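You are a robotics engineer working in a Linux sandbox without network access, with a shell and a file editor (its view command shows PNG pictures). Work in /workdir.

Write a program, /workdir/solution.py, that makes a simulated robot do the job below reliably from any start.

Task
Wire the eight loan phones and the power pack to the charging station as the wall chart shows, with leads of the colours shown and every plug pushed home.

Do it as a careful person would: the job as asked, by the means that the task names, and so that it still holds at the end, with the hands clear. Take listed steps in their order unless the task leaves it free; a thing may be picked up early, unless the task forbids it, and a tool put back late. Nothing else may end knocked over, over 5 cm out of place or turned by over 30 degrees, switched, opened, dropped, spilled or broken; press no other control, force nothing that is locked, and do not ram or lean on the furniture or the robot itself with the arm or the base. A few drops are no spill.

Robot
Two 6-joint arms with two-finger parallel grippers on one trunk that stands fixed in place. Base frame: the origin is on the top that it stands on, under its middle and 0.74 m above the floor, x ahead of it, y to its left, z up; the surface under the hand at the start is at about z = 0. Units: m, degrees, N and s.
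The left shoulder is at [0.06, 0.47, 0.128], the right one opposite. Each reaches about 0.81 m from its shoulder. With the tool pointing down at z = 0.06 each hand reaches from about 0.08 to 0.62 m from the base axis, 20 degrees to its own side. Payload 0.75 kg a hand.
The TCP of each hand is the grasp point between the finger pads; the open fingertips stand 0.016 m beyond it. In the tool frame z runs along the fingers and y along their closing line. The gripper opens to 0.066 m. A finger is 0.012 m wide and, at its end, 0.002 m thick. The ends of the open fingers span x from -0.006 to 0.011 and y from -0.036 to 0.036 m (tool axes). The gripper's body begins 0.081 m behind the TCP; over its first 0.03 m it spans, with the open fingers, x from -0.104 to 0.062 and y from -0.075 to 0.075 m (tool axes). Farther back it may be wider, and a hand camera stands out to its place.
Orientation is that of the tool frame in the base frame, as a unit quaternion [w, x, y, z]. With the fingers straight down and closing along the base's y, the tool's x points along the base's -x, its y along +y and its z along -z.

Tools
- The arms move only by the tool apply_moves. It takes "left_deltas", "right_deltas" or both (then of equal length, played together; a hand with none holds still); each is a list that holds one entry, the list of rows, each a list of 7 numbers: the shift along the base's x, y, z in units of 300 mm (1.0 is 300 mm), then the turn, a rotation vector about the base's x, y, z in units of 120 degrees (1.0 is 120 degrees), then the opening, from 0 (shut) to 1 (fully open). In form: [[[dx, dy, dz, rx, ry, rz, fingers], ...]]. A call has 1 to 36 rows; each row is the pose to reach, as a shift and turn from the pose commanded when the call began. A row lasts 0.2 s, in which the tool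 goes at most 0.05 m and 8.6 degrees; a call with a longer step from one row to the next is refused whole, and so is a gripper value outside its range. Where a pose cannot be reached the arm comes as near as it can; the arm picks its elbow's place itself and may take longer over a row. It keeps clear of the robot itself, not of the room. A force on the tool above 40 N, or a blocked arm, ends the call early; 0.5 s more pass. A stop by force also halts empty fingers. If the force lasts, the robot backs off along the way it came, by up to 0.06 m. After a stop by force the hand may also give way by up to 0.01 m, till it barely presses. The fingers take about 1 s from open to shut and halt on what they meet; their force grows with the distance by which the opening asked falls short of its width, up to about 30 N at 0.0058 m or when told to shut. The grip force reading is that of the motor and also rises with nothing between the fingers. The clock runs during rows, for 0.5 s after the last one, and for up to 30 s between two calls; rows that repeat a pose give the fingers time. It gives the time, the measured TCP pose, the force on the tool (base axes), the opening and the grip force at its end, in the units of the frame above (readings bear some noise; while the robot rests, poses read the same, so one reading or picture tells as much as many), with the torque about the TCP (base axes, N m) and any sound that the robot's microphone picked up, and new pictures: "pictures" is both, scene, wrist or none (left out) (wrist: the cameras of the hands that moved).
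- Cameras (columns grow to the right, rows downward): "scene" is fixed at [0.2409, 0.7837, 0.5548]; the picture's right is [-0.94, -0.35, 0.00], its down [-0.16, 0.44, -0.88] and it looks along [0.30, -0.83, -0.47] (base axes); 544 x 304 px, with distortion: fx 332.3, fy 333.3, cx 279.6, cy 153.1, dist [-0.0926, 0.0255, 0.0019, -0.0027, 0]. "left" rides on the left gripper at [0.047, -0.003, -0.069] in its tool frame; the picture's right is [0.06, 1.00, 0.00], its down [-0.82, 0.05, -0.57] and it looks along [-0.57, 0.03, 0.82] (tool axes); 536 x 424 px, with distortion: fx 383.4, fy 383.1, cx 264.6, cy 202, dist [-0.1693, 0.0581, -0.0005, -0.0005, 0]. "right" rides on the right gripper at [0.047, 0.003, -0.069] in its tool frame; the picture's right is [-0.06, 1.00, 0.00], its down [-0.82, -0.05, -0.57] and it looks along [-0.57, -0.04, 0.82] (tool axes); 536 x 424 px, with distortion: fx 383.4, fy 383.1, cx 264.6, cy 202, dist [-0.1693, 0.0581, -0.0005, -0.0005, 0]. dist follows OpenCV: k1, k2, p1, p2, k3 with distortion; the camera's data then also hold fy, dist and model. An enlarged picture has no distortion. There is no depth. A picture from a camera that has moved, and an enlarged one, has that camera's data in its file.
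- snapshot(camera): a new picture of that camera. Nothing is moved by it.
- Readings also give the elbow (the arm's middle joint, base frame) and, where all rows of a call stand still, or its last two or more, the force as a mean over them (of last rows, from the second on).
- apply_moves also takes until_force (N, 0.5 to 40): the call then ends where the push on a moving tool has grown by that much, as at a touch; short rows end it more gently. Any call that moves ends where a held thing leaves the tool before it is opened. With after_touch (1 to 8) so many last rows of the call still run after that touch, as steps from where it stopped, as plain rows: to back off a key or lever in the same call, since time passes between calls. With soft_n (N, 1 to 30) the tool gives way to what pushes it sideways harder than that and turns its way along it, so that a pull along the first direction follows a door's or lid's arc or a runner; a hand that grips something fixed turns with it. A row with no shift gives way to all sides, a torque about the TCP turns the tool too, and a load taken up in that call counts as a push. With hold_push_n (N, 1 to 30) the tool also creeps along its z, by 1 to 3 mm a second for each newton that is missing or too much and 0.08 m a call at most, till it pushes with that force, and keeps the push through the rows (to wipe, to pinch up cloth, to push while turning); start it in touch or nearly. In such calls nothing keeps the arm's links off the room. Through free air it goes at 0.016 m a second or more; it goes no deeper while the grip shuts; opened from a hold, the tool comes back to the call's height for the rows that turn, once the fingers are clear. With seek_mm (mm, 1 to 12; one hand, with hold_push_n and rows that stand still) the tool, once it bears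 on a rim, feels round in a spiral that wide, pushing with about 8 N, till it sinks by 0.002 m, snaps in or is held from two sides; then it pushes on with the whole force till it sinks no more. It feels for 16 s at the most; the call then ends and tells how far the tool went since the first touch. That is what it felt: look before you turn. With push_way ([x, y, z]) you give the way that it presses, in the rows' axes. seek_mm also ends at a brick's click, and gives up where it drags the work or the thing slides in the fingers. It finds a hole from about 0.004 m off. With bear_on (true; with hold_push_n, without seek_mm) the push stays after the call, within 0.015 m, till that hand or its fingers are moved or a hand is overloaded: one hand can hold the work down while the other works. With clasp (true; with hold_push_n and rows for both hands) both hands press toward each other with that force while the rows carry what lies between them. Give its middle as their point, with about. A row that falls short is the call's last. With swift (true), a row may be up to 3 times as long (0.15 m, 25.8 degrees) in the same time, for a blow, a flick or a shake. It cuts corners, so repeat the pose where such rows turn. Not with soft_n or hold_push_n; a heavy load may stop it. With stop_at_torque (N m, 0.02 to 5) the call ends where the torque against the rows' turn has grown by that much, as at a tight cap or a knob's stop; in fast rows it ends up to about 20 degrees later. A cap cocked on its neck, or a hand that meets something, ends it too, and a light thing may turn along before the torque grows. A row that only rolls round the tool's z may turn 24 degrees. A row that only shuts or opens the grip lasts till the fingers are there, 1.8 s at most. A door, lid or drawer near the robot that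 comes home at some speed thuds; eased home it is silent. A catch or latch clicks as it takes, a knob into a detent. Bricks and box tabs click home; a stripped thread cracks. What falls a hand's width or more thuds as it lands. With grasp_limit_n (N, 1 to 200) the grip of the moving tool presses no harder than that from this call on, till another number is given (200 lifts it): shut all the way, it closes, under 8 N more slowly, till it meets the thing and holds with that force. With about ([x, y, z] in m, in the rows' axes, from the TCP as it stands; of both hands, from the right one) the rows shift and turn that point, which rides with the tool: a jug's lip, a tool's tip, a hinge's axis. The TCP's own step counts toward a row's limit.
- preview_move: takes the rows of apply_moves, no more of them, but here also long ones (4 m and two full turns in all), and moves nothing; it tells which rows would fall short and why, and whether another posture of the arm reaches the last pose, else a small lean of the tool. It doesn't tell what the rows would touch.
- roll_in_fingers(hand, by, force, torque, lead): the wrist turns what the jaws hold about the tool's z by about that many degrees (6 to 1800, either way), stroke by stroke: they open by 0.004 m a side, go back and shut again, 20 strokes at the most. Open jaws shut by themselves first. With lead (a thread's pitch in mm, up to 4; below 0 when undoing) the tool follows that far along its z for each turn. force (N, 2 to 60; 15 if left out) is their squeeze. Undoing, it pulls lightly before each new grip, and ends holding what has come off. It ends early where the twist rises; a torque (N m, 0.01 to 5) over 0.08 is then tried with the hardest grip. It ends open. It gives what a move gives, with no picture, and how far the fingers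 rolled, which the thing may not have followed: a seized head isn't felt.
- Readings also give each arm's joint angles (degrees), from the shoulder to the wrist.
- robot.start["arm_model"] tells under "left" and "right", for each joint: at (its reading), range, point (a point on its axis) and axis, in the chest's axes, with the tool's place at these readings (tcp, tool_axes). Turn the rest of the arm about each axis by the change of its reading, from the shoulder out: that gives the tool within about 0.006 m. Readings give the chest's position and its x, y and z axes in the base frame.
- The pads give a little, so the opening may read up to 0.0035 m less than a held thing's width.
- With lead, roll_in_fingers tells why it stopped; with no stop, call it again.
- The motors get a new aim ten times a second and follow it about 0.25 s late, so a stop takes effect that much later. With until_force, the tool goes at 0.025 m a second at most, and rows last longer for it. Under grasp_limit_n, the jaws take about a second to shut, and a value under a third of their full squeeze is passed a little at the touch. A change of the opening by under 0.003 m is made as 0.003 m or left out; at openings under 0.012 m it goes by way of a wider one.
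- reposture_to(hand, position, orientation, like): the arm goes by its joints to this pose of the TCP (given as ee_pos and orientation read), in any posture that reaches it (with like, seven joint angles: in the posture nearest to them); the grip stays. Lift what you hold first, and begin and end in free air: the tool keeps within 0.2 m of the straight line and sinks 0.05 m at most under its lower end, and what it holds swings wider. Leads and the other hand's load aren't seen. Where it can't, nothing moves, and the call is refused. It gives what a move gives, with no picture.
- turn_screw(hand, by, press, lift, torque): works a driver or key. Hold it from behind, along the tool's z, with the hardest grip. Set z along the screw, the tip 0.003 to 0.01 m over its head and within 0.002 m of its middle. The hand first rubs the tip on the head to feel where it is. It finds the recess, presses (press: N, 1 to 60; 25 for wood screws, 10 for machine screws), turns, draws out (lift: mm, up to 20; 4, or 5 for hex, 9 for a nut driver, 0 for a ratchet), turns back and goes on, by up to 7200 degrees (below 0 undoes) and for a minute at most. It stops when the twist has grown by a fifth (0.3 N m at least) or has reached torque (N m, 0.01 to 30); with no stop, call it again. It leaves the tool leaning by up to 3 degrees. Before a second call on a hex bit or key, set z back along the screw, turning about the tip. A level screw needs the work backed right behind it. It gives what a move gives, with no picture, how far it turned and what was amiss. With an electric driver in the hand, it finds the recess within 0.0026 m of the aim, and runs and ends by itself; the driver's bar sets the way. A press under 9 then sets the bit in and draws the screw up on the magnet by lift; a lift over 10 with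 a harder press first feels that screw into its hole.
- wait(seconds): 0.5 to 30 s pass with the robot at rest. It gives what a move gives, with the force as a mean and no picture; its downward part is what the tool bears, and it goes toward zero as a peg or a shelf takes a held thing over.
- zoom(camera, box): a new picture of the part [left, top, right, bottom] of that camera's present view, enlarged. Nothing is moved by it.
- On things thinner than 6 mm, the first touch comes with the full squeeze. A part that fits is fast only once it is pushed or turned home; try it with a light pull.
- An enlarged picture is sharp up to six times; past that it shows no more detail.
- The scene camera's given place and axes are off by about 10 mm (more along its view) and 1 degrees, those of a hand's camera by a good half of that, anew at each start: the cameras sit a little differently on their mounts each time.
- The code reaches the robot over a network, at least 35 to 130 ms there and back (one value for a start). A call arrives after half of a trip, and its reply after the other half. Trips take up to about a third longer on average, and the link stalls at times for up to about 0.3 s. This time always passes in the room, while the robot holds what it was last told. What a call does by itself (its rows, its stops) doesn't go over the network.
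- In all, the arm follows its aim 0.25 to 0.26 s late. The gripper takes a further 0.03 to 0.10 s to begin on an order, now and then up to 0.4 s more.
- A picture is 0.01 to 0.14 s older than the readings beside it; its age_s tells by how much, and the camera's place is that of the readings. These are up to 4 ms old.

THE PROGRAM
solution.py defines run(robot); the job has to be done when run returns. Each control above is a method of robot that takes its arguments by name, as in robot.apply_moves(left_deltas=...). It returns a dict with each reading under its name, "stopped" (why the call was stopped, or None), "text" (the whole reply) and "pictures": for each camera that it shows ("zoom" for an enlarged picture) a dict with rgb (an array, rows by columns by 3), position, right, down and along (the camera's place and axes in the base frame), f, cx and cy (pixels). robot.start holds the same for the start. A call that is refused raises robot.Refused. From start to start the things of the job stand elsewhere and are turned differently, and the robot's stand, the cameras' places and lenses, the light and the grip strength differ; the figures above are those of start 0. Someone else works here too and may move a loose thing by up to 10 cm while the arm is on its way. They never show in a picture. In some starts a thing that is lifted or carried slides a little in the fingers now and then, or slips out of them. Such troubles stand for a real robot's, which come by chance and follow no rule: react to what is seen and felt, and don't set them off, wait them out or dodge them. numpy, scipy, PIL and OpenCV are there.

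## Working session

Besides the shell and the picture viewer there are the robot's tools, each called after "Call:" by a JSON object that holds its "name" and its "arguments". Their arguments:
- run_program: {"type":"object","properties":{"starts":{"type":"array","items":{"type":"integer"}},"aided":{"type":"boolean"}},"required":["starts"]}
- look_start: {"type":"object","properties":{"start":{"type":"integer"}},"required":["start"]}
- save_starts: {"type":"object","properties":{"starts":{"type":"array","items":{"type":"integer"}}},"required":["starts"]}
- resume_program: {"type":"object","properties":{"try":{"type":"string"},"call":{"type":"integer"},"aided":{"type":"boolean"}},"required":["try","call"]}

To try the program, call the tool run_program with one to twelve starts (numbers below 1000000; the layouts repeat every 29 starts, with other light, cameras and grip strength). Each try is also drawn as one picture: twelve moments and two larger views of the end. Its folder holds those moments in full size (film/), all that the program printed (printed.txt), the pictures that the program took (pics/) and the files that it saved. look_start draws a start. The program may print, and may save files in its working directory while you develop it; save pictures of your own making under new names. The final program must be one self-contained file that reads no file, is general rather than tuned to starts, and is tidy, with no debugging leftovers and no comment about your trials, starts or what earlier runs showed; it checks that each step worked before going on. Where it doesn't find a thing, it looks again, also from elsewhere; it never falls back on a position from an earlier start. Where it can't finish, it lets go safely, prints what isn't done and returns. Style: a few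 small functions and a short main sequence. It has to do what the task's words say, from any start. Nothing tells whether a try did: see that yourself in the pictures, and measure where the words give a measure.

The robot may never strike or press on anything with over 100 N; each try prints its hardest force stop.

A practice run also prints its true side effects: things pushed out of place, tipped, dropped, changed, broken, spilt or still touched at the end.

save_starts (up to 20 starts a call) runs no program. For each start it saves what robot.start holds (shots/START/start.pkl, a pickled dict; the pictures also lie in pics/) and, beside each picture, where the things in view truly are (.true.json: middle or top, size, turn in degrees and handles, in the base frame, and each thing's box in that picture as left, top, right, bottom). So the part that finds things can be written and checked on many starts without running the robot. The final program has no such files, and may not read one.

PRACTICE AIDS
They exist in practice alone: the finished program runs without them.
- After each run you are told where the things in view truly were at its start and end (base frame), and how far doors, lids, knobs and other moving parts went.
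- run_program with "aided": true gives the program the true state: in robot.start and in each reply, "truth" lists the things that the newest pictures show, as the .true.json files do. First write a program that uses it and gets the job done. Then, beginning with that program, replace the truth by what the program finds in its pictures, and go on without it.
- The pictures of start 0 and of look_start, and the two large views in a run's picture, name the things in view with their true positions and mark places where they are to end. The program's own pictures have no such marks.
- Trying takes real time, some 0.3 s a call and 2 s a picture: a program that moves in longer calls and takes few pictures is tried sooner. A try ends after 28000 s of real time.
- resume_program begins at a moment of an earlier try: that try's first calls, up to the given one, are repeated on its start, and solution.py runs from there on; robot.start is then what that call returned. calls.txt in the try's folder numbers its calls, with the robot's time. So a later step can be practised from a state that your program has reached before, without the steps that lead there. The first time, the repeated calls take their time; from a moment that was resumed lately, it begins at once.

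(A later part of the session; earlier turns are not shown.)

```bash
cd /workdir; cat src/c_station.py src/d_plugs.py
```

```text
# ---------------------------------------------------------------- the station, and calibrating the arms on it
# All poses are in the station's frame: origin on the table under port 5, x into the station, y to the left.

BAYS = range(1, 9)
PORT = (19, 11), lambda u, v: -block(u, v, 13.2, 5.6)
SOCKET = (16, 9), lambda u, v: 0.4 * block(u, v, 10.9, 5.1) - 1.4 * block(u, v, 9.5, 3.7)
SLOT = (11, 5.2), lambda u, v: -block(u, v, 9.5, 3.7)
JACK = (14, 12), lambda u, v: -disc(u, v, 6.5)
VOLTS = (18, 8), lambda u, v: -lettering(u, v, "5V", 13.2, 6, 12)
LABEL = (39, 25), lambda u, v: block(u, v, 30, 15.5) - 0.35 * block(u, v, 25, 8)


def numeral(bay, scale=1):
    return (23 * scale, 23 * scale), lambda u, v: lettering(u, v, str(bay), 12 * scale, 17.5 * scale)


def at_bay(bay, x, y, z):
    return shift(x * MM, ((5 - bay) * 68 + y) * MM, z * MM)


def port_pose(bay):
    return at_bay(bay, 0, 0, 28)


def phone_pose(bay):
    return at_bay(bay, 49.95, 0, 67.6)


DC_IN = at_bay(8, 0, -58, 28)
MARKS = [(DC_IN @ UPRIGHT, JACK)] + [mark for bay in BAYS for mark in (
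    (port_pose(bay) @ UPRIGHT, PORT), (phone_pose(bay) @ UPRIGHT, SOCKET),
    (at_bay(bay, 0.43, 0.66, 10.25) @ UPRIGHT, VOLTS), (at_bay(bay, 90.45, 0, 75.2) @ LYING, LABEL))]


def fit_camera(view, prior, points, pixels, sigma, scale):
    """Moves a view's pose so that the points fall on their pixels; gives the misses and the covariance."""
    miss = lambda x: (view.project(points, prior @ twist(x)) - pixels).ravel() / 0.3
    x, spread = solve(miss, gap(np.eye(4), inv(prior) @ view.pose), sigma, np.geomspace(scale * 8, scale, 6))
    view.pose = prior @ twist(x)
    return norm(miss(x).reshape(-1, 2), axis=1) * 0.3, spread


def find_numerals(view):
    """Sets a view's pose, and its arm's stand, roughly by the row of numerals on the station's top."""
    step, best = 1.25 * MM, (0, None)
    patterns = [numeral(bay)[1](*grid((23, 23), step / MM)) for bay in BAYS]
    for yaw in np.arange(-20, 21, 4) * DEG:
        plane = shift(0.42, 0, 0.046) @ turn(z=yaw) @ LYING
        patch = view.flat(view.grey, plane, (1.0, 0.5), step)
        votes = sum(np.roll(ndimage.maximum_filter(np.maximum(correlate(patch, pattern) - 0.5, 0), (9, 15)),
                            round((5 - bay) * 68 * MM / step), 1) for bay, pattern in zip(BAYS, patterns))
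        votes = cv2.GaussianBlur(votes, (0, 0), 2)
        if votes.max() > best[0]:
            v, u = (np.unravel_index(votes.argmax(), votes.shape) - np.array(votes.shape) // 2) * step
            best = votes.max(), plane @ shift(u, v) @ inv(LYING) @ shift(-0.0136, 0, -0.046)
    if best[0] < 0.45:
        return False
    view.pose, view.arm.stand = inv(best[1]) @ view.pose, inv(best[1])
    planes = {bay: at_bay(bay, 13.6, 0.3, 46) @ LYING for bay in BAYS}
    seen = [(planes[bay][:3, 3], view.project(point)) for bay in BAYS
            for point, score in [spot(view, planes[bay], numeral(bay), 14 * MM)] if score > 0.6]
    if len(seen) >= 2:
        fit_camera(view, view.pose, *map(np.array, zip(*seen)), [0.004] * 3 + [0.005] * 3, 10)
    return len(seen) >= 2


def sight_station(view, reaches):
    """Finds the camera's pose from the station's marks and adds it to the arm's sights."""
    prior = view.pose
    for reach in reaches:
        seen = [(plane[:3, 3], view.project(point)) for plane, mark in MARKS
                for point, score in [spot(view, plane, mark, reach * MM)] if score > 0.62]
        if len(seen) < 5:
            return False
        miss, spread = fit_camera(view, prior, *map(np.array, zip(*seen)), [0.01] * 3 + [0.05] * 3, reach / 2)
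    if (miss < 1).sum() < max(5, 0.6 * len(seen)):
        return False
    spread = spread + np.diag([0.25 * MM] * 3 + [0.05 * DEG] * 3) ** 2
    view.arm.sights.append((view.q, view.pose, inv(np.linalg.cholesky(spread))))
    return True


def sight_fingertips(views):
    """Finds the corners of the open fingers, which stay dark in all views of one camera."""
    light = np.max([view.grey / np.percentile(view.grey, 90) for view in views], 0)
    parts, corners = ndimage.label(ndimage.binary_opening(light < 0.55))[0], []
    for side, edge in ((1, parts[:, 0]), (-1, parts[:, -1])):
        v, u = np.nonzero(parts == np.bincount(edge)[1:].argmax() + 1)
        tip = (side * u - v).argmax()
        corners.append((u[tip], v[tip]))
    corners = cv2.cornerSubPix(np.minimum(light, 0.8), np.float32(corners), (9, 9), (2, 2), (3, 20, 0.01))
    views[0].arm.fingertips = corners


def calibrate(arm):
    """Fits the joint offsets, the camera's mount and the arm's base to all that its camera has seen."""
    def misses(error):
        arm.correct(error)
        parts = [weight @ gap(np.eye(4), inv(arm.tool_at(q) @ arm.camera) @ seen) for q, seen, weight in arm.sights]
        if arm.fingertips is not None:
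            parts += list((arm.sight.project([FINGERTIP * (1, -1, 1), FINGERTIP], arm.camera) - arm.fingertips) / 0.7)
        return np.concatenate(parts)

    sigma = np.r_[np.array([1, 1, 1, 3, 2, 3]) * DEG, [5 * MM] * 3, [0.6 * DEG] * 3, 0.2, 0.2, 3 * MM, 0.004, 0.004, 0.3]
    arm.correct(solve(misses, arm.error, sigma, [100, 10, 3])[0])


def find_station(rig):
    for x, y, pitch in ((0.24, 0.15, 0), (0.3, 0.13, 10), (0.2, 0.2, -10)):
        rig.move({arm: [shift(x, arm.side * y, 0.19) @ hand(pitch * DEG)] for arm in rig.arms if not arm.sights})
        for arm in rig.arms:
            if not arm.sights and find_numerals(view := rig.look(arm)) and sight_station(view, (12, 5, 2)):
                calibrate(arm)
        if all(arm.sights for arm in rig.arms):
            return
    raise Trouble("the charging station was not found")


def survey_station(rig):
    """Finds the station and calibrates both arms by looking at it from several sides."""
    find_station(rig)
    views = []
    for x, y_left, y_right, z, yaw, pitch, roll in (
            (-70, 230, -50, 135, -22, 5, 8), (-110, 240, -70, 85, 0, 30, 0), (-60, 170, -150, 125, 22, 25, -10),
            (-85, 40, -240, 75, 0, 18, 0), (-170, 30, -250, 65, 20, 20, 0), (-80, 90, -200, 140, 15, 30, 12),
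            (-80, 140, -140, 80, -20, 0, 0), (-170, 280, -40, 65, -25, 20, 0), (-160, 200, -180, 65, 5, 25, 0)):
        rig.move({arm: [shift(x * MM, y * MM, z * MM) @ turn(z=yaw * DEG) @ turn(x=roll * DEG) @ hand(pitch * DEG)]
                  for arm, y in zip(rig.arms, (y_left, y_right))})
        for arm in rig.arms:
            views.append(rig.look(arm))
            if sight_station(views[-1], (10, 4, 2)):
                calibrate(arm)
    for arm in rig.arms:
        sight_fingertips([view for view in views if view.arm is arm])
        calibrate(arm)


# ---------------------------------------------------------------- the wall chart and the power pack

RING = (14, 14), lambda u, v: disc(u, v, 8) - disc(u, v, 6.6)


def colour_shares(rgb, white):
    """How far each cell of a flat picture stands out from its grey ground as red, black or white.

    White is that share lighter than the ground."""
    ground = cv2.medianBlur(rgb.astype("B"), 51) + np.float32(1)
    r, g, b = np.moveaxis(rgb / ground, -1, 0)
    shares = {"red": (r - g) / 0.7, "white": (b - 1) / np.clip(255 / ground[..., 2] - 1, 0.1, white),
              "black": (0.9 - np.maximum(r, 1.3 * r - 0.3 * g)) / 0.55}
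    return {colour: np.clip(2 * share - 0.5, 0, 1) for colour, share in shares.items()}


def find_chart(views):
    """The chart's pose from its row of numerals: origin at the 5, axes as the station's."""
    chart = shift(0.296, -0.02, 0.126)
    for reach in (70 * MM, 20 * MM):
        seen = [(view, bay, view.project(point)) for view in views for bay in BAYS
                for point, score in [spot(view, chart @ at_bay(bay, 0, 0, 0) @ UPRIGHT, numeral(bay, 2.5), reach)] if score > 0.6]
        if len(seen) < 5:
            return None
        miss = lambda x: np.concatenate([view.project((chart @ twist(x) @ at_bay(bay, 0, 0, 0))[:3, 3]) - pixel for view, bay, pixel in seen])
        chart = chart @ twist(solve(miss, np.zeros(6), [0.05, 0.05, 0.02, 0.003, 0.003, 0.1], [30, 10, 5, 2, 2])[0])
    return chart


def hues(views, poses):
    """The colour at each pose, from the view that has it nearest to its middle."""
    colours = []
    for pose in poses:
        view = min(views, key=lambda view: abs(view.project(pose[:3, 3]) - view.centre)[0])
        colours.append(np.log(np.median(view.flat(view.rgb, pose, (0.03, 0.01), MM), axis=(0, 1)) + 20))
    return np.array(colours) - np.mean(colours, axis=0)


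def trace_chart(views, chart):
    """For each port: the bay of the phone that the chart joins to it, the line's colour and how much of the line shows."""
    colours, along = ("red", "white"), np.linspace(0.05, 0.95, 40)
    shown = np.zeros((2, 8, 8, len(along)))
    for view in views:
        band = view.flat(view.rgb, chart @ shift(z=0.096) @ UPRIGHT, (0.641, 0.081), MM)
        board = cv2.erode(cv2.medianBlur(band[..., 0].astype("B"), 15), np.ones((21, 21))) > 0.4 * band[..., 0].max()
        shares = {colour: cv2.dilate(share * board, np.ones((5, 7))) for colour, share in colour_shares(band, 0.25).items()}
        for k, port, box in np.ndindex(2, 8, 8):
            line = np.c_[322 + 67.5 * (box - 4 + (port - box) * along), 40 + 71 * (along - 0.5)]
            shown[k, port, box] = np.maximum(shown[k, port, box], sample(shares[colours[k]], line[None])[0])
    shown = shown.mean(3)
    boxes = hues(views, [chart @ at_bay(bay, 0, 0, 168) @ UPRIGHT for bay in BAYS])
    phones = hues(views, [at_bay(bay, 130, 0, 75) @ LYING for bay in BAYS])
    bays = linear_sum_assignment(norm(boxes[:, None] - phones, axis=2))[1] + 1
    return [(int(bays[box]), colours[shown[:, port, box].argmax()], shown[:, port, box].max())
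            for port, box in zip(*linear_sum_assignment(-shown.max(0)))]


def read_chart(rig):
    for aside, z in ((0, 0.19), (-0.03, 0.2), (0.03, 0.18)):
        rig.move({arm: [shift(-0.08, y + aside, z) @ hand(45 * DEG)] for arm, y in zip(rig.arms, (0.15, -0.12))})
        views = [rig.look(arm) for arm in rig.arms]
        if (chart := find_chart(views)) is not None:
            lines = trace_chart(views, chart)
            note("chart", None, text=str([(a, b, round(c, 2).item()) for a, b, c in lines]))
            if min(shown for _, _, shown in lines) > 0.55:
                return [(port, bay, colour) for port, (bay, colour, _) in zip(BAYS, lines)]
    raise Trouble("the wall chart could not be read")


def sight_pack(view):
    """The pose of the pack's socket, found by the yellow lettering above it; None if it does not show."""
    u, v = grid((0.32, 0.24), MM / 2)
    r, g, b = np.moveaxis(view.flat(view.rgb, shift(0, -0.415, 0.047), (0.32, 0.24), MM / 2), -1, 0)
    yellow = (g > 1.5 * b + 10) & (r > 1.5 * b + 10)
    words, count = ndimage.label(cv2.dilate(yellow.astype("B"), np.ones((21, 21))))
    for word in range(1, count + 1):
        points = np.c_[u[yellow & (words == word)], v[yellow & (words == word)] - 0.415]
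        if len(points) > 100:
            spread, axes = np.linalg.eigh(np.cov(points.T))
            facing = turn(z=np.arctan(axes[1, 0] / axes[0, 0]))
            point, score = spot(view, shift(*points.mean(0), 0.028) @ facing @ UPRIGHT, RING, 6 * MM)
            if 0.012 < spread[1] ** 0.5 < 0.017 and score > 0.5:
                return shift(*view.at_height(point, 0.028)) @ facing
    return None


def find_pack(rig):
    arm = rig.right
    rig.make_room(arm)
    arm.opening = OPEN
    for x, y in ((-0.07, -0.365), (-0.12, -0.43), (-0.02, -0.41), (-0.15, -0.35)):
        rig.move({arm: [arm.raised(), shift(x, y, 0.15) @ hand(10 * DEG)]})
        socket = sight_pack(view := rig.look(arm))
        note("pack", view, at=None if socket is None else gap(np.eye(4), socket) / U)
        if socket is not None:
            return socket
    raise Trouble("the power pack was not found")


# ---------------------------------------------------------------- plugs
# A plug's frame: origin on its axis where the metal pin leaves the body, x along the pin.

class Kind:
    """A plug's shape: the sizes of its body and pin and the radius of the body's edges, in millimetres."""

    def __init__(self, name, body, pin, radius):
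        self.name, self.body, self.pin, self.radius = name, np.array(body) * MM, np.array(pin) * MM, radius * MM
        signs = np.array(list(itertools.product((-1, 1), repeat=3)))
        ways = np.array([way / norm(way) for way in itertools.product(range(4), repeat=3) if max(way) == 3])
        corners = signs[:, None] * (self.body / 2 + radius * MM * (ways - 1))
        self.middle = np.array([-self.body[0] / 2, 0, 0])
        self.solid = corners.reshape(-1, 3) + self.middle


WIDE = Kind("wide", (24.9, 15.95, 8.8), (9, 12, 4.5), 1.8)
NARROW = Kind("narrow", (23, 12.45, 7.25), (6.6, 8.3, 2.5), 1.8)
BARREL = Kind("barrel", (25.6, 10.1, 10.1), (10, 5.5, 5.5), 4)


def tone(rgb, colour):
    """An image in which leads of this colour are lighter than all around them."""
    r, g, b = np.moveaxis(rgb, -1, 0)
    return {"red": r - g, "white": np.minimum(g, b), "black": -60 * np.log(r + g + b + 15)}[colour]


def outline(view, pose, kind, gripped=False, count=100):
    """Points of a plug's body along its outline in a view, but for what the fingers cover, and the normals there."""
    pixels = view.project(carry(pose, kind.solid))
    hull = cv2.convexHull(pixels.astype("f"), returnPoints=False).ravel()
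    hull = np.r_[hull, hull[0]]
    sides = np.diff(pixels[hull], axis=0)
    run = np.r_[0, norm(sides, axis=1).cumsum()]
    at = (np.arange(count) + 0.5) * run[-1] / count
    points, sides = np.array([np.interp(at, run, c) for c in kind.solid[hull].T]).T, sides[np.searchsorted(run, at) - 1]
    bare = ~(gripped & (abs(points - kind.middle)[:, 0] < kind.body[0] / 2 - kind.radius - 0.7 * MM))
    return points[bare], (sides[:, ::-1] * (1, -1) / norm(sides, axis=1)[:, None])[bare]


def fit_outline(view, colour, kind, prior, sigma, reach, gripped=False):
    """Moves a plug's pose, by up to reach millimetres, till its outline lies on a view's sharp edges.

    Also gives the share of the outline that does."""
    unit = view.focal[0] * MM / norm(prior[:3, 3] - view.pose[:3, 3])   # pixels to the millimetre
    blur = lambda width: cv2.GaussianBlur(tone(view.rgb, colour), (0, 0), width * unit)
    coarse, fine = [np.dstack(np.gradient(blur(0.8) - blur(width))[::-1]) * unit for width in (0.3, 0.15)]
    slides, trials = np.dstack(grid((2 * reach, 2 * reach), 0.4)).reshape(-1, 2), []
    for tilt, yaw in itertools.product(np.linspace(-3, 3, 7), np.linspace(-2, 2, 5)):
        pose = prior @ turn(y=tilt * sigma[4], z=yaw * sigma[5])
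        points, normals = outline(view, pose, kind, gripped)
        pixels = view.project(carry(pose, points)) + unit * slides[:, None]
        scores = np.sqrt(np.clip((sample(coarse, pixels) * normals).sum(2), 0, 40)).mean(1) * (1 - 0.01 * tilt ** 2)
        trials.append((scores.max(), points, pixels[scores.argmax()]))
    _, points, pixels = max(trials, key=lambda trial: trial[0])
    x = solve(lambda x: (view.project(carry(prior @ twist(x), points)) - pixels).ravel() / unit, np.zeros(6), sigma, [9, 9])[0]
    for reach in (1.5, 1, 0.6):
        points, normals = outline(view, prior @ twist(x), kind, gripped)
        pixels, steps = view.project(carry(prior @ twist(x), points)), np.arange(-reach, reach, 0.02)
        fall = (sample(fine, pixels[:, None] + unit * steps[:, None] * normals[:, None]) * normals[:, None]).sum(2)
        fall = ndimage.gaussian_filter1d(fall, 4, axis=1)
        fall = abs(fall) if colour == "black" else fall   # shadows and fingers can be darker still
        found, sharp = steps[fall.argmax(1)], (fall.max(1) > 15) & view.inside(pixels, reach * unit)
        miss = lambda x: (((view.project(carry(prior @ twist(x), points)) - pixels) * normals).sum(1) / unit - found) * sharp / 0.12
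        x = solve(miss, x, sigma, reach * np.array([3, 2, 1.5]))[0]
    return prior @ twist(x), (sharp & (abs(miss(x)) < 2)).mean()
```

```bash
cd /workdir; ls; ls my; cat my/dev.py my/devsol.py my/ed.py my/s.sh my/g.py my/st.py; ls runs 2>/dev/null | tail -5
```

```text
my
pics
runs
shots
solution.py
src
start0
D.pkl
F.pkl
S.pkl
W.pkl
__pycache__
all.pkl
ba0.pkl
ba0.py
ba1.pkl
ba1.py
ba2.pkl
ba2.py
ba3.py
cal.pkl
cal2.py
coarse.py
dev.py
devsol.py
ed.py
feat.py
fit1.py
fit2.py
fit3.py
fit4.py
g.py
geo.py
hz.py
id.py
id2.py
id3.py
kin.py
lay.py
m.png
m2.png
mont.py
obs.pkl
obs2.pkl
pl.py
s.sh
src_v1
src_v2
src_v3
st.py
t1.py
t2.py
tips.py
track.py
trk.pkl
v.py
import sys,glob,pickle,time,os,traceback
import numpy as np
def load(g,files=None):
    for f in files or sorted(glob.glob('/workdir/src/*.py')):
        exec(compile(open(f).read(),f,'exec'),g)
    send=g['Rig'].send
    def logged(self,aims,**k):
        before={a:(a.q,a.aim) for a in aims};ok=send(self,aims,**k)
        if CUR.get('robot'):
            with open('joints.pkl','ab') as f:
                for a in aims: pickle.dump(dict(arm=a.name,q0=before[a][0],aim0=before[a][1],aims=np.array(aims[a]),q=a.q,strain=a.strain,ok=ok,J=a.jacobian(a.q)[1],sag=a.sag(a.q),who=[x.name for x in traceback.extract_stack()[-4:-1]],n=len(CUR['robot'].log)-1+CUR.get('n0',0),k=k),f)
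        return ok
    g['Rig'].send=logged
    np.set_printoptions(precision=2,suppress=True,linewidth=200)
class Rec:
    """records all calls"""
    def __init__(s,robot): s.r=robot;s.start=robot.start;s.Refused=robot.Refused;s.log=[('start',{},robot.start)];s.t0=time.time();CUR['robot']=s
    def __getattr__(s,n):
        def f(**k):
            t=time.time();r=getattr(s.r,n)(**k);r["real"]=time.time()-t;s.log.append((n,k,{a:b for a,b in r.items() if a!='pictures'}))
            odd=[l for l in r['text'].split('\n') if not l.startswith(('left_','right_','chest','time_s','left joints','right joints','stops so far')) and 'times; it has' not in l and l.strip() and l.strip()!='taken']
            if odd: note('   reply',None,text=' | '.join(odd)[:300])
            return r
        return f
    def save(s):
        pickle.dump(s.log,open('log.pkl','wb'));print('real',round(time.time()-s.t0),'cpu',round(time.process_time()))
class Replay:
    class Refused(Exception): pass
    def __init__(s,f): s.log=pickle.load(open(f,'rb'));s.start=s.log[0][2];s.i=0
    def __getattr__(s,n):
        def f(**k):
            s.i+=1;assert s.log[s.i][0]==n,(s.i,n,s.log[s.i][0]);return s.log[s.i][2]
        return f
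def keep(views,name='views.pkl',**more):
    pickle.dump(dict(views=[dict(v.__dict__,arm=v.arm.name,rgb=v.rgb.astype('uint8'),grey=None) for v in views],**more),open(name,'wb'))
def freeze(rig,name='state.pkl',**more):
    arms=[]
    for a in rig.arms:
        d=dict(a.__dict__)
        d['sight']={k:v for k,v in d['sight'].__dict__.items() if k in('focal','centre','lens')}
        arms.append(d)
    n=len(rig.robot.log)-1+getattr(rig,'n0',0)
    pickle.dump(dict(arms=arms,n=n,**more),open(name,'wb'))
def thaw(g,robot,d,name='state.pkl'):
    st=pickle.load(open(f'/workdir/runs/{d}/{name}','rb'))
    rig=g['Rig'].__new__(g['Rig']);rig.robot=robot;rig.heard='';rig.n0=CUR['n0']=st['n'];arms=[]
    for x in st['arms']:
        a=g['Arm'].__new__(g['Arm']);a.__dict__.update(x);arms.append(a)
        v=g['View'].__new__(g['View']);v.__dict__.update(a.sight);v.grey=np.zeros((424,536));a.sight=v
    rig.arms=rig.left,rig.right=tuple(arms)
    return rig,st
NOTES=[];U=np.repeat([.001,np.pi/180],3);CUR={}
def note(what,view=None,**k):
    r=CUR.get('robot');n=len(r.log)-1+CUR.get('n0',0) if r else 0
    t=next((x[2]['time_s'] for x in r.log[::-1] if 'time_s' in x[2]),0) if r else 0
    if what=='checkpoint':
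        job=k.pop('_job');T=job.table;k['call']=n
        freeze(job.rig,f'state{n}.pkl',chart=[(i+1,int(b.name[-1]),a.colour) for i,(a,b) in enumerate(job.leads[:8])],sockets=[(x.filled,x.pose) for x in job.sockets],
               plugs=[dict(p.__dict__,kind=p.kind.name) for p in T.plugs],known=T.known.astype(bool),shares={c:(x*255).astype('B') for c,x in T.shares.items()})
    v=None if view is None or not r else dict(view.__dict__,arm=view.arm.name,rgb=view.rgb.astype('uint8'),grey=None)
    if r:
        with open('notes.pkl','ab') as f: pickle.dump(dict(k,what=what,view=v,n=n,t=t),f)
        with open('out.txt','a') as f: print('%d %.0fs'%(n,t),what,*[f'{a}={np.round(b,2) if isinstance(b,(float,np.floating)) else b}' for a,b in k.items() if not a.startswith('_') and np.size(b)<13] ,file=f) if True else 0
    if what=='TROUBLE':
        CUR['troubles']=CUR.get('troubles',0)+1
        if CUR['troubles']>=CUR.get('limit',3): raise RuntimeError('too many troubles')

def scene(robot,box=(230,60,470,250),what='scene'):
    r=robot.zoom(camera='scene',box=list(box))
    class V: pass
    v=V();v.rgb=r['pictures']['zoom']['rgb'];v.arm=V();v.arm.name='scene';note(what,v)

def resume(g,robot,d,n):
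    rig,st=thaw(g,robot,d,f'state{n}.pkl');job=g['Job'](rig,st['chart'],None);T=job.table
    for x,(f,p) in zip(job.sockets,st['sockets']): x.filled,x.pose=f,p
    T.plugs=[g['Plug'](**dict(p,kind=g[p['kind'].upper()])) for p in st['plugs']];T.known=st['known'].astype('f');T.shares={c:x/np.float32(255) for c,x in st['shares'].items()}
    return job
import sys;sys.path.insert(0,'/workdir/my')
from dev import *;load(globals())
main=run
def run(robot):
    robot=Rec(robot)
    try: main(robot)
    except RuntimeError as e: print(e)
    except Exception: traceback.print_exc(file=sys.stdout,limit=-3)
    robot.save()
def ed(p,*pairs):
    p=p if p.startswith('/') else '/workdir/src/'+p
    s=open(p).read()
    for a,b in zip(pairs[::2],pairs[1::2]):
        if '...' in a and a not in s:
            x,y=a.split('...');i=s.index(x);j=s.index(y,i+len(x))+len(y);assert s.count(x)==1,x;s=s[:i]+b+s[j:]
        else:
            assert s.count(a)==1,(s.count(a),a);s=s.replace(a,b)
    open(p,'w').write(s)
#!/bin/bash
for d in /workdir/runs/$1_*; do echo == $(basename $d); grep "${2:-TROUBLE\|landed\|PARK\|stopped\|pop}" $d/out.txt | sed 's/\([0-9]\)\.[0-9]*/\1/g; s/  */ /g; s/colour=//; s/kind=//; s/text=//' | cut -c1-110; done
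from st import *
def g(r,what,*ns): 
    N=[n for n in notes(r) if n['what']==what and any(a<=n['n']<=b for a,b in [x if isinstance(x,tuple) else (x,x) for x in ns])]
    if what=='fit': N=[max([m for m in N if m['n']==k],key=lambda m:m['share']) for k in sorted({n['n'] for n in N})]
    return N
if __name__=='__main__':
    N=eval(sys.argv[1]);show([pic(n) for n in N],int(sys.argv[2]),float(sys.argv[3]))
import sys;sys.path.insert(0,'/workdir/my')
from dev import *;load(globals())
from mont import mont
def state(s,run='006'):
    d=f'/workdir/runs/{run}_start{s}/'
    st=pickle.load(open(d+'state.pkl','rb'))
    vs=[]
    for v in st['views']:
        o=View.__new__(View);o.__dict__.update(v);vs.append(o)
    st['views']=vs
    return st
def show(ims,cols=3,scale=1,out='/workdir/my/m.png'):
    L=[]
    for i in ims:
        i=np.asarray(i)
        if i.dtype==bool: i=i*255
        i=np.clip(i,0,255).astype('uint8')
        L.append(np.ascontiguousarray(i[...,::-1]) if i.ndim==3 else np.dstack([i]*3))
    mont(L,cols,out,scale)
def kept(d,name='views.pkl'):
    st=pickle.load(open(f'/workdir/runs/{d}/{name}','rb'));vs=[]
    for v in st['views']:
        o=View.__new__(View);o.__dict__.update(v);o.rgb=o.rgb.astype('f');o.grey=o.rgb.mean(2);vs.append(o)
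    st['views']=vs
    return st
def wire(img,view,T,lo,hi,col=(0,255,0),k=1):
    P=np.array(list(itertools.product(*zip(lo,hi))))*MM
    px=(view.project(carry(T,P))+0.5)*k-0.5
    for i in range(8):
        for b in (1,2,4):
            if not i&b: cv2.line(img,tuple((px[i]*16).astype(int)),tuple((px[i|b]*16).astype(int)),col,1,cv2.LINE_AA,4)
    return img
def u8(v): return np.ascontiguousarray(v.rgb.astype('uint8'))
def draw(im,v,pose,kind,col=(0,255,0)):
    P,N=outline(v,pose,kind)
    for p in v.project(carry(pose,P)): cv2.circle(im,tuple((p*16).astype(int)),16,col,-1,cv2.LINE_AA,4)
    l,w,h=kind.pin/MM
    return wire(im,v,pose,(0,-w/2,-h/2),(l,w/2,h/2),col)
def old(s):
    """overhead+chart views of run 006 in the station frame"""
    st=state(s);W=shift(0,0,.0042)@inv(st['station'])
    for v in st['views']: v.pose=W@v.pose;v.rgb=v.rgb.astype('f')
    return st['views']
def notes(d):
    out=[];f=open(f'/workdir/runs/{d}/notes.pkl','rb')
    while True:
        try: n=pickle.load(f)
        except Exception: return out
        if n['view']: o=View.__new__(View);o.__dict__.update(n['view']);n['view']=o
        out.append(n)
def fl(v):
    v.rgb=v.rgb.astype('f');v.grey=v.rgb.mean(2);return v
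KN={k.name:k for k in (WIDE,NARROW,BARREL)}
def pic(n):
    v=fl(n['view']);im=u8(v)
    if 'pose' in n and 'kind' in n: draw(im,v,n['pose'],KN[n['kind']])
    for c,k,T,cr in n.get('_plugs',()):
        if v.inside(v.project(T[:3,3]),-20): draw(im,v,T,KN[k],(255,0,255) if cr>=1 else (0,255,0) if k!='narrow' else (0,200,255))
    if n['what'] in('side','raw','over','table','pack'): im=np.ascontiguousarray(im[::-1,::-1])
    cv2.putText(im,'%d %s %s'%(n['n'],n['what'],'%.2f'%n['share'] if 'share' in n else ''),(5,25),0,.8,(0,255,255),2)
    return im
027_start4
028_start21
029_start21
029_start22
029_start4
```

View /workdir/my/m.png

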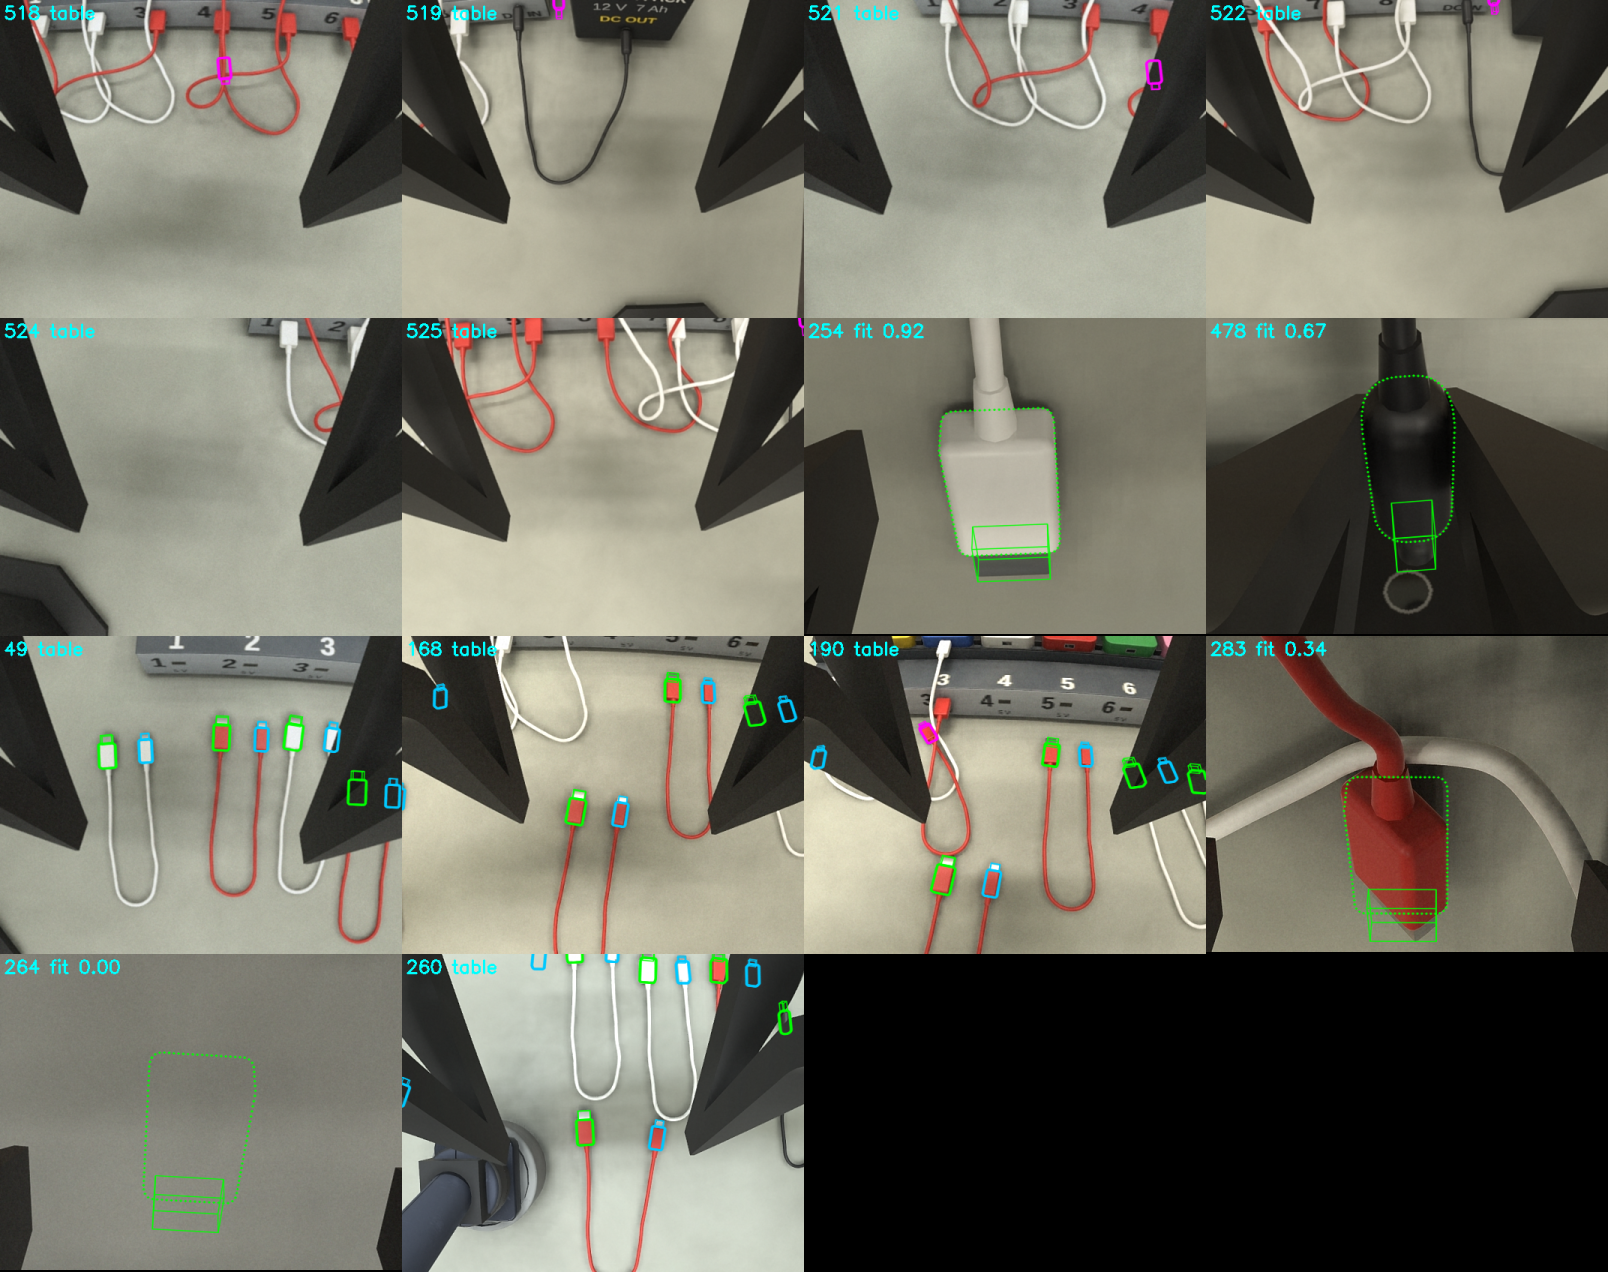

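```bash
cd /workdir; ls runs/029_start21 runs/029_start21/film; ls shots; ls shots/0; cat runs/029_start21/printed.txt | tail -5
```

```text
runs/029_start21:
calls.txt
film
film.png
joints.pkl
log.pkl
notes.pkl
out.txt
pics
printed.txt
solution.py
state109.pkl
state167.pkl
state201.pkl
state250.pkl
state318.pkl
state364.pkl
state397.pkl
state445.pkl
state46.pkl

runs/029_start21/film:
00_0s.png
01_34s.png
02_68s.png
03_97s.png
04_141s.png
05_206s.png
06_287s.png
07_399s.png
08_558s.png
09_653s.png
10_766s.png
11_859s.png
0
1
10
11
12
13
14
15
16
17
18
19
2
20
21
22
23
24
25
26
27
28
3
4
5
6
7
8
9
pics
start.pkl
not done: []
real 1375 cpu 52
```

View /workdir/runs/029_start21/film.png

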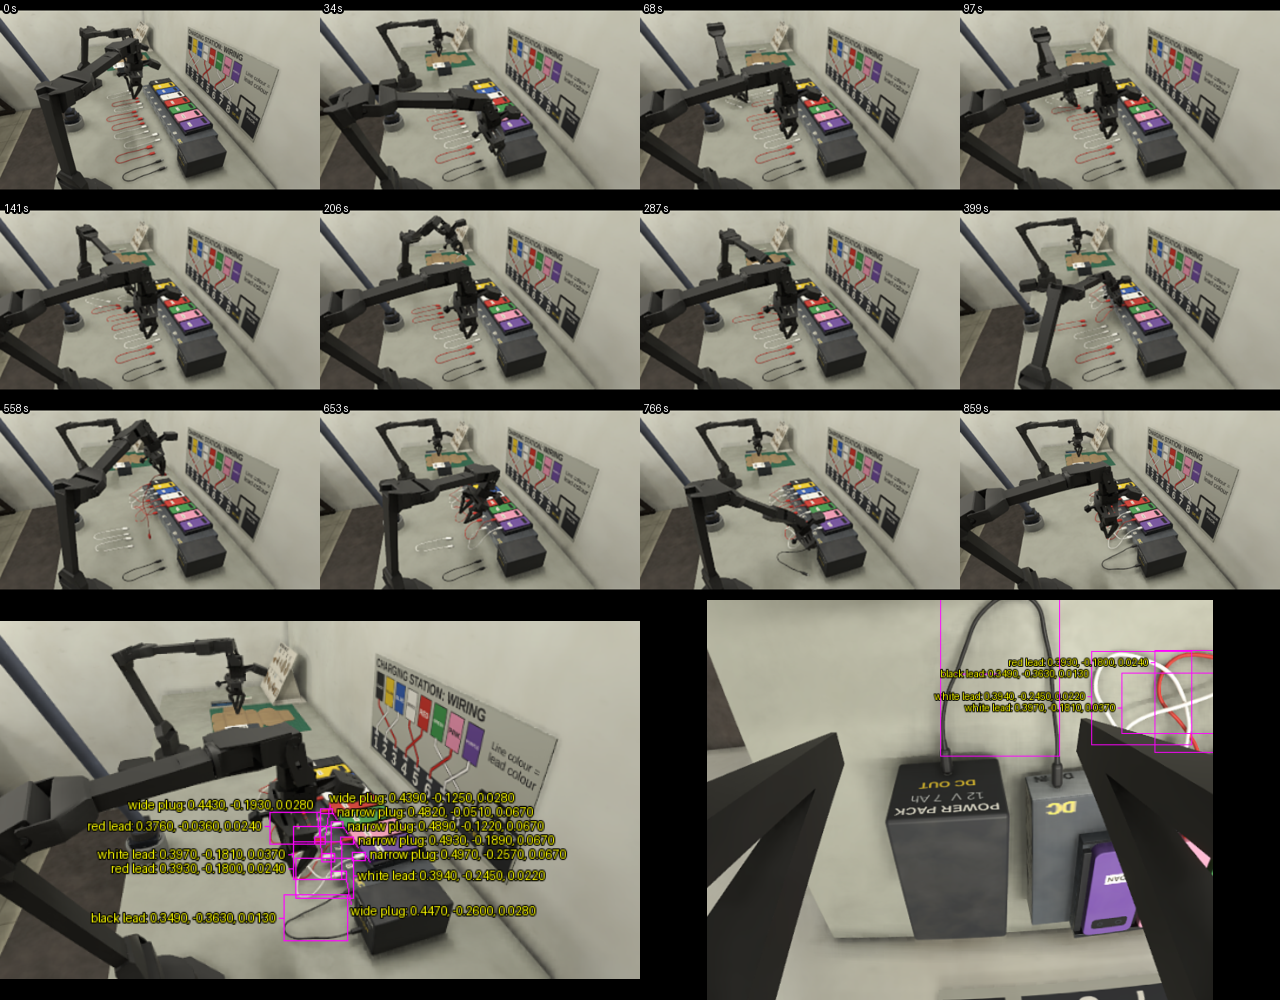

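```bash
cd /workdir; grep -v "fit\|table\|aloft\|push " runs/029_start21/out.txt | sed 's/  */ /g' | cut -c1-150 | sed -n 1,75p
```

```text
33 28s chart text=[(2, 'white', 1.0), (3, 'white', 1.0), (1, 'red', 0.96), (5, 'red', 1.0), (4, 'red', 1.0), (7, 'red', 1.0), (8, 'white', 1.0), (6, '
36 34s pack at=[ -29.15 -364.27 28. 0. 0. -2.91]
46 42s checkpoint call=46
51 50s lies at=[-49.55 155.54 4.37 -0.04 0.99 -3.41] pitch=22.0 arm=left crowding=4.53000020980835
52 53s down miss=[-0.61 0.97 -0.95 -0.05 -0.2 -0.12]
53 54s grasp width=14.9 inhand=[0.97 0. 0.2 0. 1.08 0. ]
53 54s PARK colour=white kind=wide at=[-230. 244.7 4.4 0. 0. -22.92]
65 80s lies at=[-52.28 228.05 3.88 0.01 0.17 -1.93] pitch=22.0 arm=left crowding=6.610000133514404
66 83s down miss=[-0.34 0.1 -0.36 0.05 0.17 -0.11]
67 84s grasp width=14.9 inhand=[ 0.31 0. -0.57 0. -0.08 0. ]
67 84s PARK colour=red kind=wide at=[-180. 183. 4.4 0. 0. 0. ]
79 108s lies at=[-75.41 345.52 4.64 0.03 0.96 5.58] pitch=22.0 arm=left crowding=0.5400000214576721
80 110s down miss=[-0.11 0.13 1.75 -0.27 0.02 -0.11]
81 111s grasp width=14.9 inhand=[ 0.12 0. -2.1 0. 0.9 0. ]
87 126s sight slip=[-0.54 0.28 -0.63 0.27 -0.1 0.19] port=[0. 0.03 0.31] score=0.9599999785423279
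88 128s peck aside=(0, 0) aim=[0. 0.] at=[ 2.23 0.75 -0.45] force=[-18.4 9.5 -2.2]
90 130s reply text=heard: snap
90 130s SEATED name=port 1
96 137s landed off=[ 30.94 -1.55 3.62 0. 0. -18. ] crowding=1.2599999904632568
98 141s lies at=[-37.61 190.61 3.73 0.22 1.27 -16.82] pitch=22.0 arm=left crowding=1.2599999904632568
99 144s down miss=[ 0.02 0.5 -0.21 0.13 -0.17 0.04]
100 145s grasp width=11.4 inhand=[ 0.21 0. -0.17 0. 1.3 0. ]
103 149s sight slip=[ 0.3 0.33 -0.81 0.32 -1.02 0.22] port=[0. 0.14 0.32] score=0.9599999785423279
104 151s peck aside=(0, 0) aim=[-0.45 0.27] at=[ 2.68 0.11 -0.13] force=[-22.8 13.5 -1.2]
106 154s reply text=heard: snap | stopped in row 2 (left hand): the force on the tool passed its limit at 40 N (the readings are from after the stop);
106 154s SEATED name=the phone in bay 2
109 157s checkpoint call=109
113 164s lies at=[-100.71 87.11 3.54 -0. 0.53 -3.42] pitch=22.0 arm=left crowding=19.899999618530273
114 167s down miss=[-0.29 0.37 0.33 -0.05 -0.06 -0.4 ]
115 168s grasp width=14.9 inhand=[-0.35 0. -1.01 0. 0.71 0. ]
115 168s PARK colour=red kind=wide at=[-180. 101.7 4.4 0. 0. 0. ]
128 194s lies at=[-230.44 244.12 4.25 2.04 5.22 -41.57] pitch=22.0 arm=left crowding=6.389999866485596
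129 196s down miss=[ 0.62 0.69 1.22 0.09 0.13 -0.29]
130 198s grasp width=14.9 inhand=[-0.25 0. -1.97 0. 5.56 0. ]
136 212s sight slip=[ 0.7 0.31 -0.58 -0.12 -1.34 -0.07] port=[0. 0.17 0.46] score=0.9100000262260437
137 214s peck aside=(0, 0) aim=[-0.52 0.34] at=[ 2.81 0.21 -0.08] force=[-13.3 5.1 0.1]
139 216s reply text=heard: snap
139 216s SEATED name=port 2
145 224s landed off=[ 11.96 -23.75 3.62 0. 0. -30. ] crowding=0.18000000715255737
147 227s lies at=[-58.18 100.38 3.82 0.45 1.24 -29.46] pitch=22.0 arm=left crowding=0.18000000715255737
148 230s down miss=[-0.06 0.52 -0.52 -0.32 0.17 -0.02]
149 231s grasp width=11.4 inhand=[-0.01 0. -0.15 0. 1.41 0. ]
152 235s sight slip=[ 0.28 0.33 -0.73 0.6 -1.01 0.27] port=[0. 0.05 0.18] score=0.9399999976158142
153 238s peck aside=(0, 0) aim=[-0.64 0.39] at=[ 1.63 -1.01 -0.34] force=[-17.4 7.4 1.1]
157 241s sight slip=[-0.03 0.07 -0.01 0.09 0.02 0.23] port=[ 0. -0.02 0.56] score=0.9399999976158142
158 244s peck aside=(0, 0) aim=[-0.04 0.6 ] at=[0.73 0.36 1.31] force=[-21.7 11.5 2. ]
161 246s sight slip=[-0.04 -0.03 -0.19 -0.27 0.61 -0.15] port=[0. 0.15 0.55] score=0.9399999976158142
162 249s peck aside=(0, -1) aim=[-0.25 -1.19] at=[ 2.15 -0.46 -1.04] force=[-25.3 17.2 -0.6]
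164 251s reply text=heard: snap | stopped in row 2 (left hand): the force on the tool passed its limit at 40 N (the readings are from after the stop);
164 251s SEATED name=the phone in bay 3
167 254s checkpoint call=167
171 261s lies at=[-175.42 186.1 3.12 0.7 6.65 -8.94] pitch=22.0 arm=left crowding=34.88999938964844
172 264s down miss=[-0.79 0.11 2.39 -0.51 -0.11 0.05]
173 265s grasp width=14.9 inhand=[ 0.39 0. -4.35 0. 6.85 0. ]
179 278s sight slip=[-0.74 0.31 -0.2 -0. -0.12 0.07] port=[0. 0.14 0.47] score=0.9200000166893005
180 281s peck aside=(0, 0) aim=[ 0.02 -0.16] at=[ 2.1 0.72 -0.92] force=[-18.6 13.7 -2.3]
182 283s reply text=heard: snap
182 283s SEATED name=port 3
188 289s landed off=[ 13.96 -17.75 3.62 0. 0. -30. ] crowding=0.009999999776482582
190 292s lies at=[-55.42 39.31 3.02 0.29 0.72 -28.73] pitch=22.0 arm=left crowding=0.009999999776482582
191 295s down miss=[-1.13 1.31 -0.99 0.33 0.27 0.08]
192 296s grasp width=11.4 inhand=[ 1.02 0. -0.63 0. 0.61 0. ]
195 301s sight slip=[ 0.39 0.37 -0.28 0.33 -0.85 0.31] port=[0. 0.11 0.67] score=0.9200000166893005
196 304s peck aside=(0, 0) aim=[-0.41 0.39] at=[ 2.48 0.91 -0.24] force=[-19.6 8.9 -1.5]
198 306s reply text=heard: snap
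198 306s SEATED name=the phone in bay 1
201 309s checkpoint call=201
206 317s lies at=[-85.25 9.45 3.71 -0.03 0.55 -0.79] pitch=22.0 arm=right crowding=0.8700000047683716
207 320s down miss=[-0.5 -0.45 0.4 -0.07 -0.11 -0.15]
208 321s grasp width=14.9 inhand=[ 0.3 0. -2.13 0. 0.69 0. ]
208 321s PARK colour=red kind=wide at=[-180. 25. 4.4 0. 0. 0. ]
221 347s lies at=[-178.92 102.9 3.68 0.09 0.76 -4.99] pitch=22.0 arm=left crowding=17.200000762939453
222 350s down miss=[-0.2 0.99 -1.19 0.07 0.05 -0.11]
223 351s grasp width=14.9 inhand=[-0.16 0. -0.55 0. 0.87 0. ]
229 367s sight slip=[-0.05 0.26 -0.24 -0.15 -0.47 -0.08] port=[0. 0.1 0.1] score=0.9300000071525574
```

```bash
cd /workdir; grep -c "pop" runs/029_start21/out.txt; grep "heard" runs/029_start21/out.txt | cut -c1-50 | awk '{printf "%s:%s ", $1,$5}'; echo; tail -4 runs/029_start21/calls.txt | cut -c1-150; grep -v "fit\|table\|aloft" runs/029_start21/out.txt | sed 's/  */ /g' | cut -c1-150 | awk '$1>=238 && $1<=318'
```

```text
0
90:snap 106:snap 139:snap 164:snap 182:snap 198:snap 232:snap 247:snap 299:snap 315:snap 346:snap 361:snap 379:snap 394:snap 426:snap 442:snap 459:snap 512:snap 
524 853.7 s snapshot
525 854.0 s snapshot
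526 856.7 s apply_moves
527 859.1 s apply_moves
238 381s landed off=[ 20.51 -10.68 3.62 0. 0. -24. ] crowding=8.5
240 385s lies at=[-49.76 -25.01 2.99 0.16 0.77 -26.24] pitch=22.0 arm=right crowding=8.5
241 388s down miss=[ 0.09 -0.18 0.61 -0.28 0.16 0.23]
242 389s grasp width=11.4 inhand=[-0.36 0. -2.23 0. 1.32 0. ]
245 393s sight slip=[ 0.23 -0.09 0.84 -0.02 -0.1 -0.37] port=[0. 0.3 0.21] score=0.9300000071525574
246 396s peck aside=(0, 0) aim=[0. 0.] at=[2.43 0.67 0.14] force=[-26.6 -22.9 -2.9]
247 397s reply text=heard: snap
247 397s push F=12 at=[ 7.69 -0.24 0.32] force=[-32.3 -22.9 -2.4]
247 397s SEATED name=the phone in bay 5
250 400s checkpoint call=250
254 407s lies at=[-84.68 -61.67 4.4 0.15 0.92 -0.49] pitch=22.0 arm=right crowding=0.75
255 410s down miss=[-11.33 7.7 4.62 0.75 0.65 0.58]
255 410s TROUBLE text=port 5 to the phone in bay 4: something is in the fingers' way
274 432s lies at=[-83.16 -60.17 4.04 -0.02 1.01 0.09] pitch=22.0 arm=right crowding=0.75
275 434s down miss=[-1.85 0.4 0.4 -0.05 -0.15 0.27]
276 436s grasp width=14.9 inhand=[ 1.61 0. -1.85 0. 1.3 0. ]
276 436s PARK colour=white kind=wide at=[-180. -45. 4.4 0. 0. 0. ]
288 460s lies at=[-179.34 23.79 3.54 0.67 6.96 -10.93] pitch=22.0 arm=right crowding=10.15999984741211
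289 462s down miss=[-0.69 -0.73 0.56 -0.21 -0.02 0.14]
290 464s grasp width=14.9 inhand=[ 0.23 0. -2.35 0. 7.14 0. ]
296 477s sight slip=[ 1.05 -0.07 0.4 0.17 -0.89 -0.07] port=[0. 0.18 0.1 ] score=0.949999988079071
297 480s peck aside=(0, 0) aim=[-0.4 -0.08] at=[ 3.68 -0. -0.06] force=[-18.5 -16.6 -1.2]
298 481s push F=12 at=[ 8.58 -0.6 0.05] force=[-19.5 -14.1 -1.7]
299 482s reply text=heard: snap | stopped in row 2 (right hand): the force on the tool passed its limit at 40 N (the readings are from after the stop)
299 482s push F=16 at=[10.61 0.11 -0.09] force=[5.3 8.1 2.3]
299 482s SEATED name=port 5
305 490s landed off=[ 3.3 -22.76 3.62 0. 0. -36. ] crowding=32.7599983215332
307 494s lies at=[ -67.44 -103.09 2.9 0.28 0.79 -36.34] pitch=27.0 arm=right crowding=32.7599983215332
308 497s down miss=[ 0.82 0.14 1.94 -0.11 -0.2 0.18]
309 499s grasp width=11.4 inhand=[-1.37 0. -2.83 0. 1.32 0. ]
312 503s sight slip=[-0.22 -0.11 0.91 -0.19 -0.09 -0.45] port=[ 0. 0.52 -0.18] score=0.9399999976158142
313 506s reply text=stopped in row 8 (right hand): the force on the tool passed its limit at 40 N (the readings are from after the stop); the commande
313 506s peck aside=(0, 0) aim=[-0.4 -0.04] at=[2.04 0.74 0.44] force=[-3.3 -3.6 -0.9]
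314 507s reply text=stopped in row 2 (right hand): the force on the tool passed its limit at 40 N (the readings are from after the stop); the commande
314 507s push F=12 at=[ 5.44 -0.1 0.52] force=[ 0.7 -0.4 -1.1]
315 508s reply text=heard: snap | stopped in row 2 (right hand): the force on the tool passed its limit at 40 N (the readings are from after the stop)
315 508s push F=16 at=[7.4 0.48 0.53] force=[ 8.6 13.9 3.4]
315 508s SEATED name=the phone in bay 4
318 512s checkpoint call=318
```

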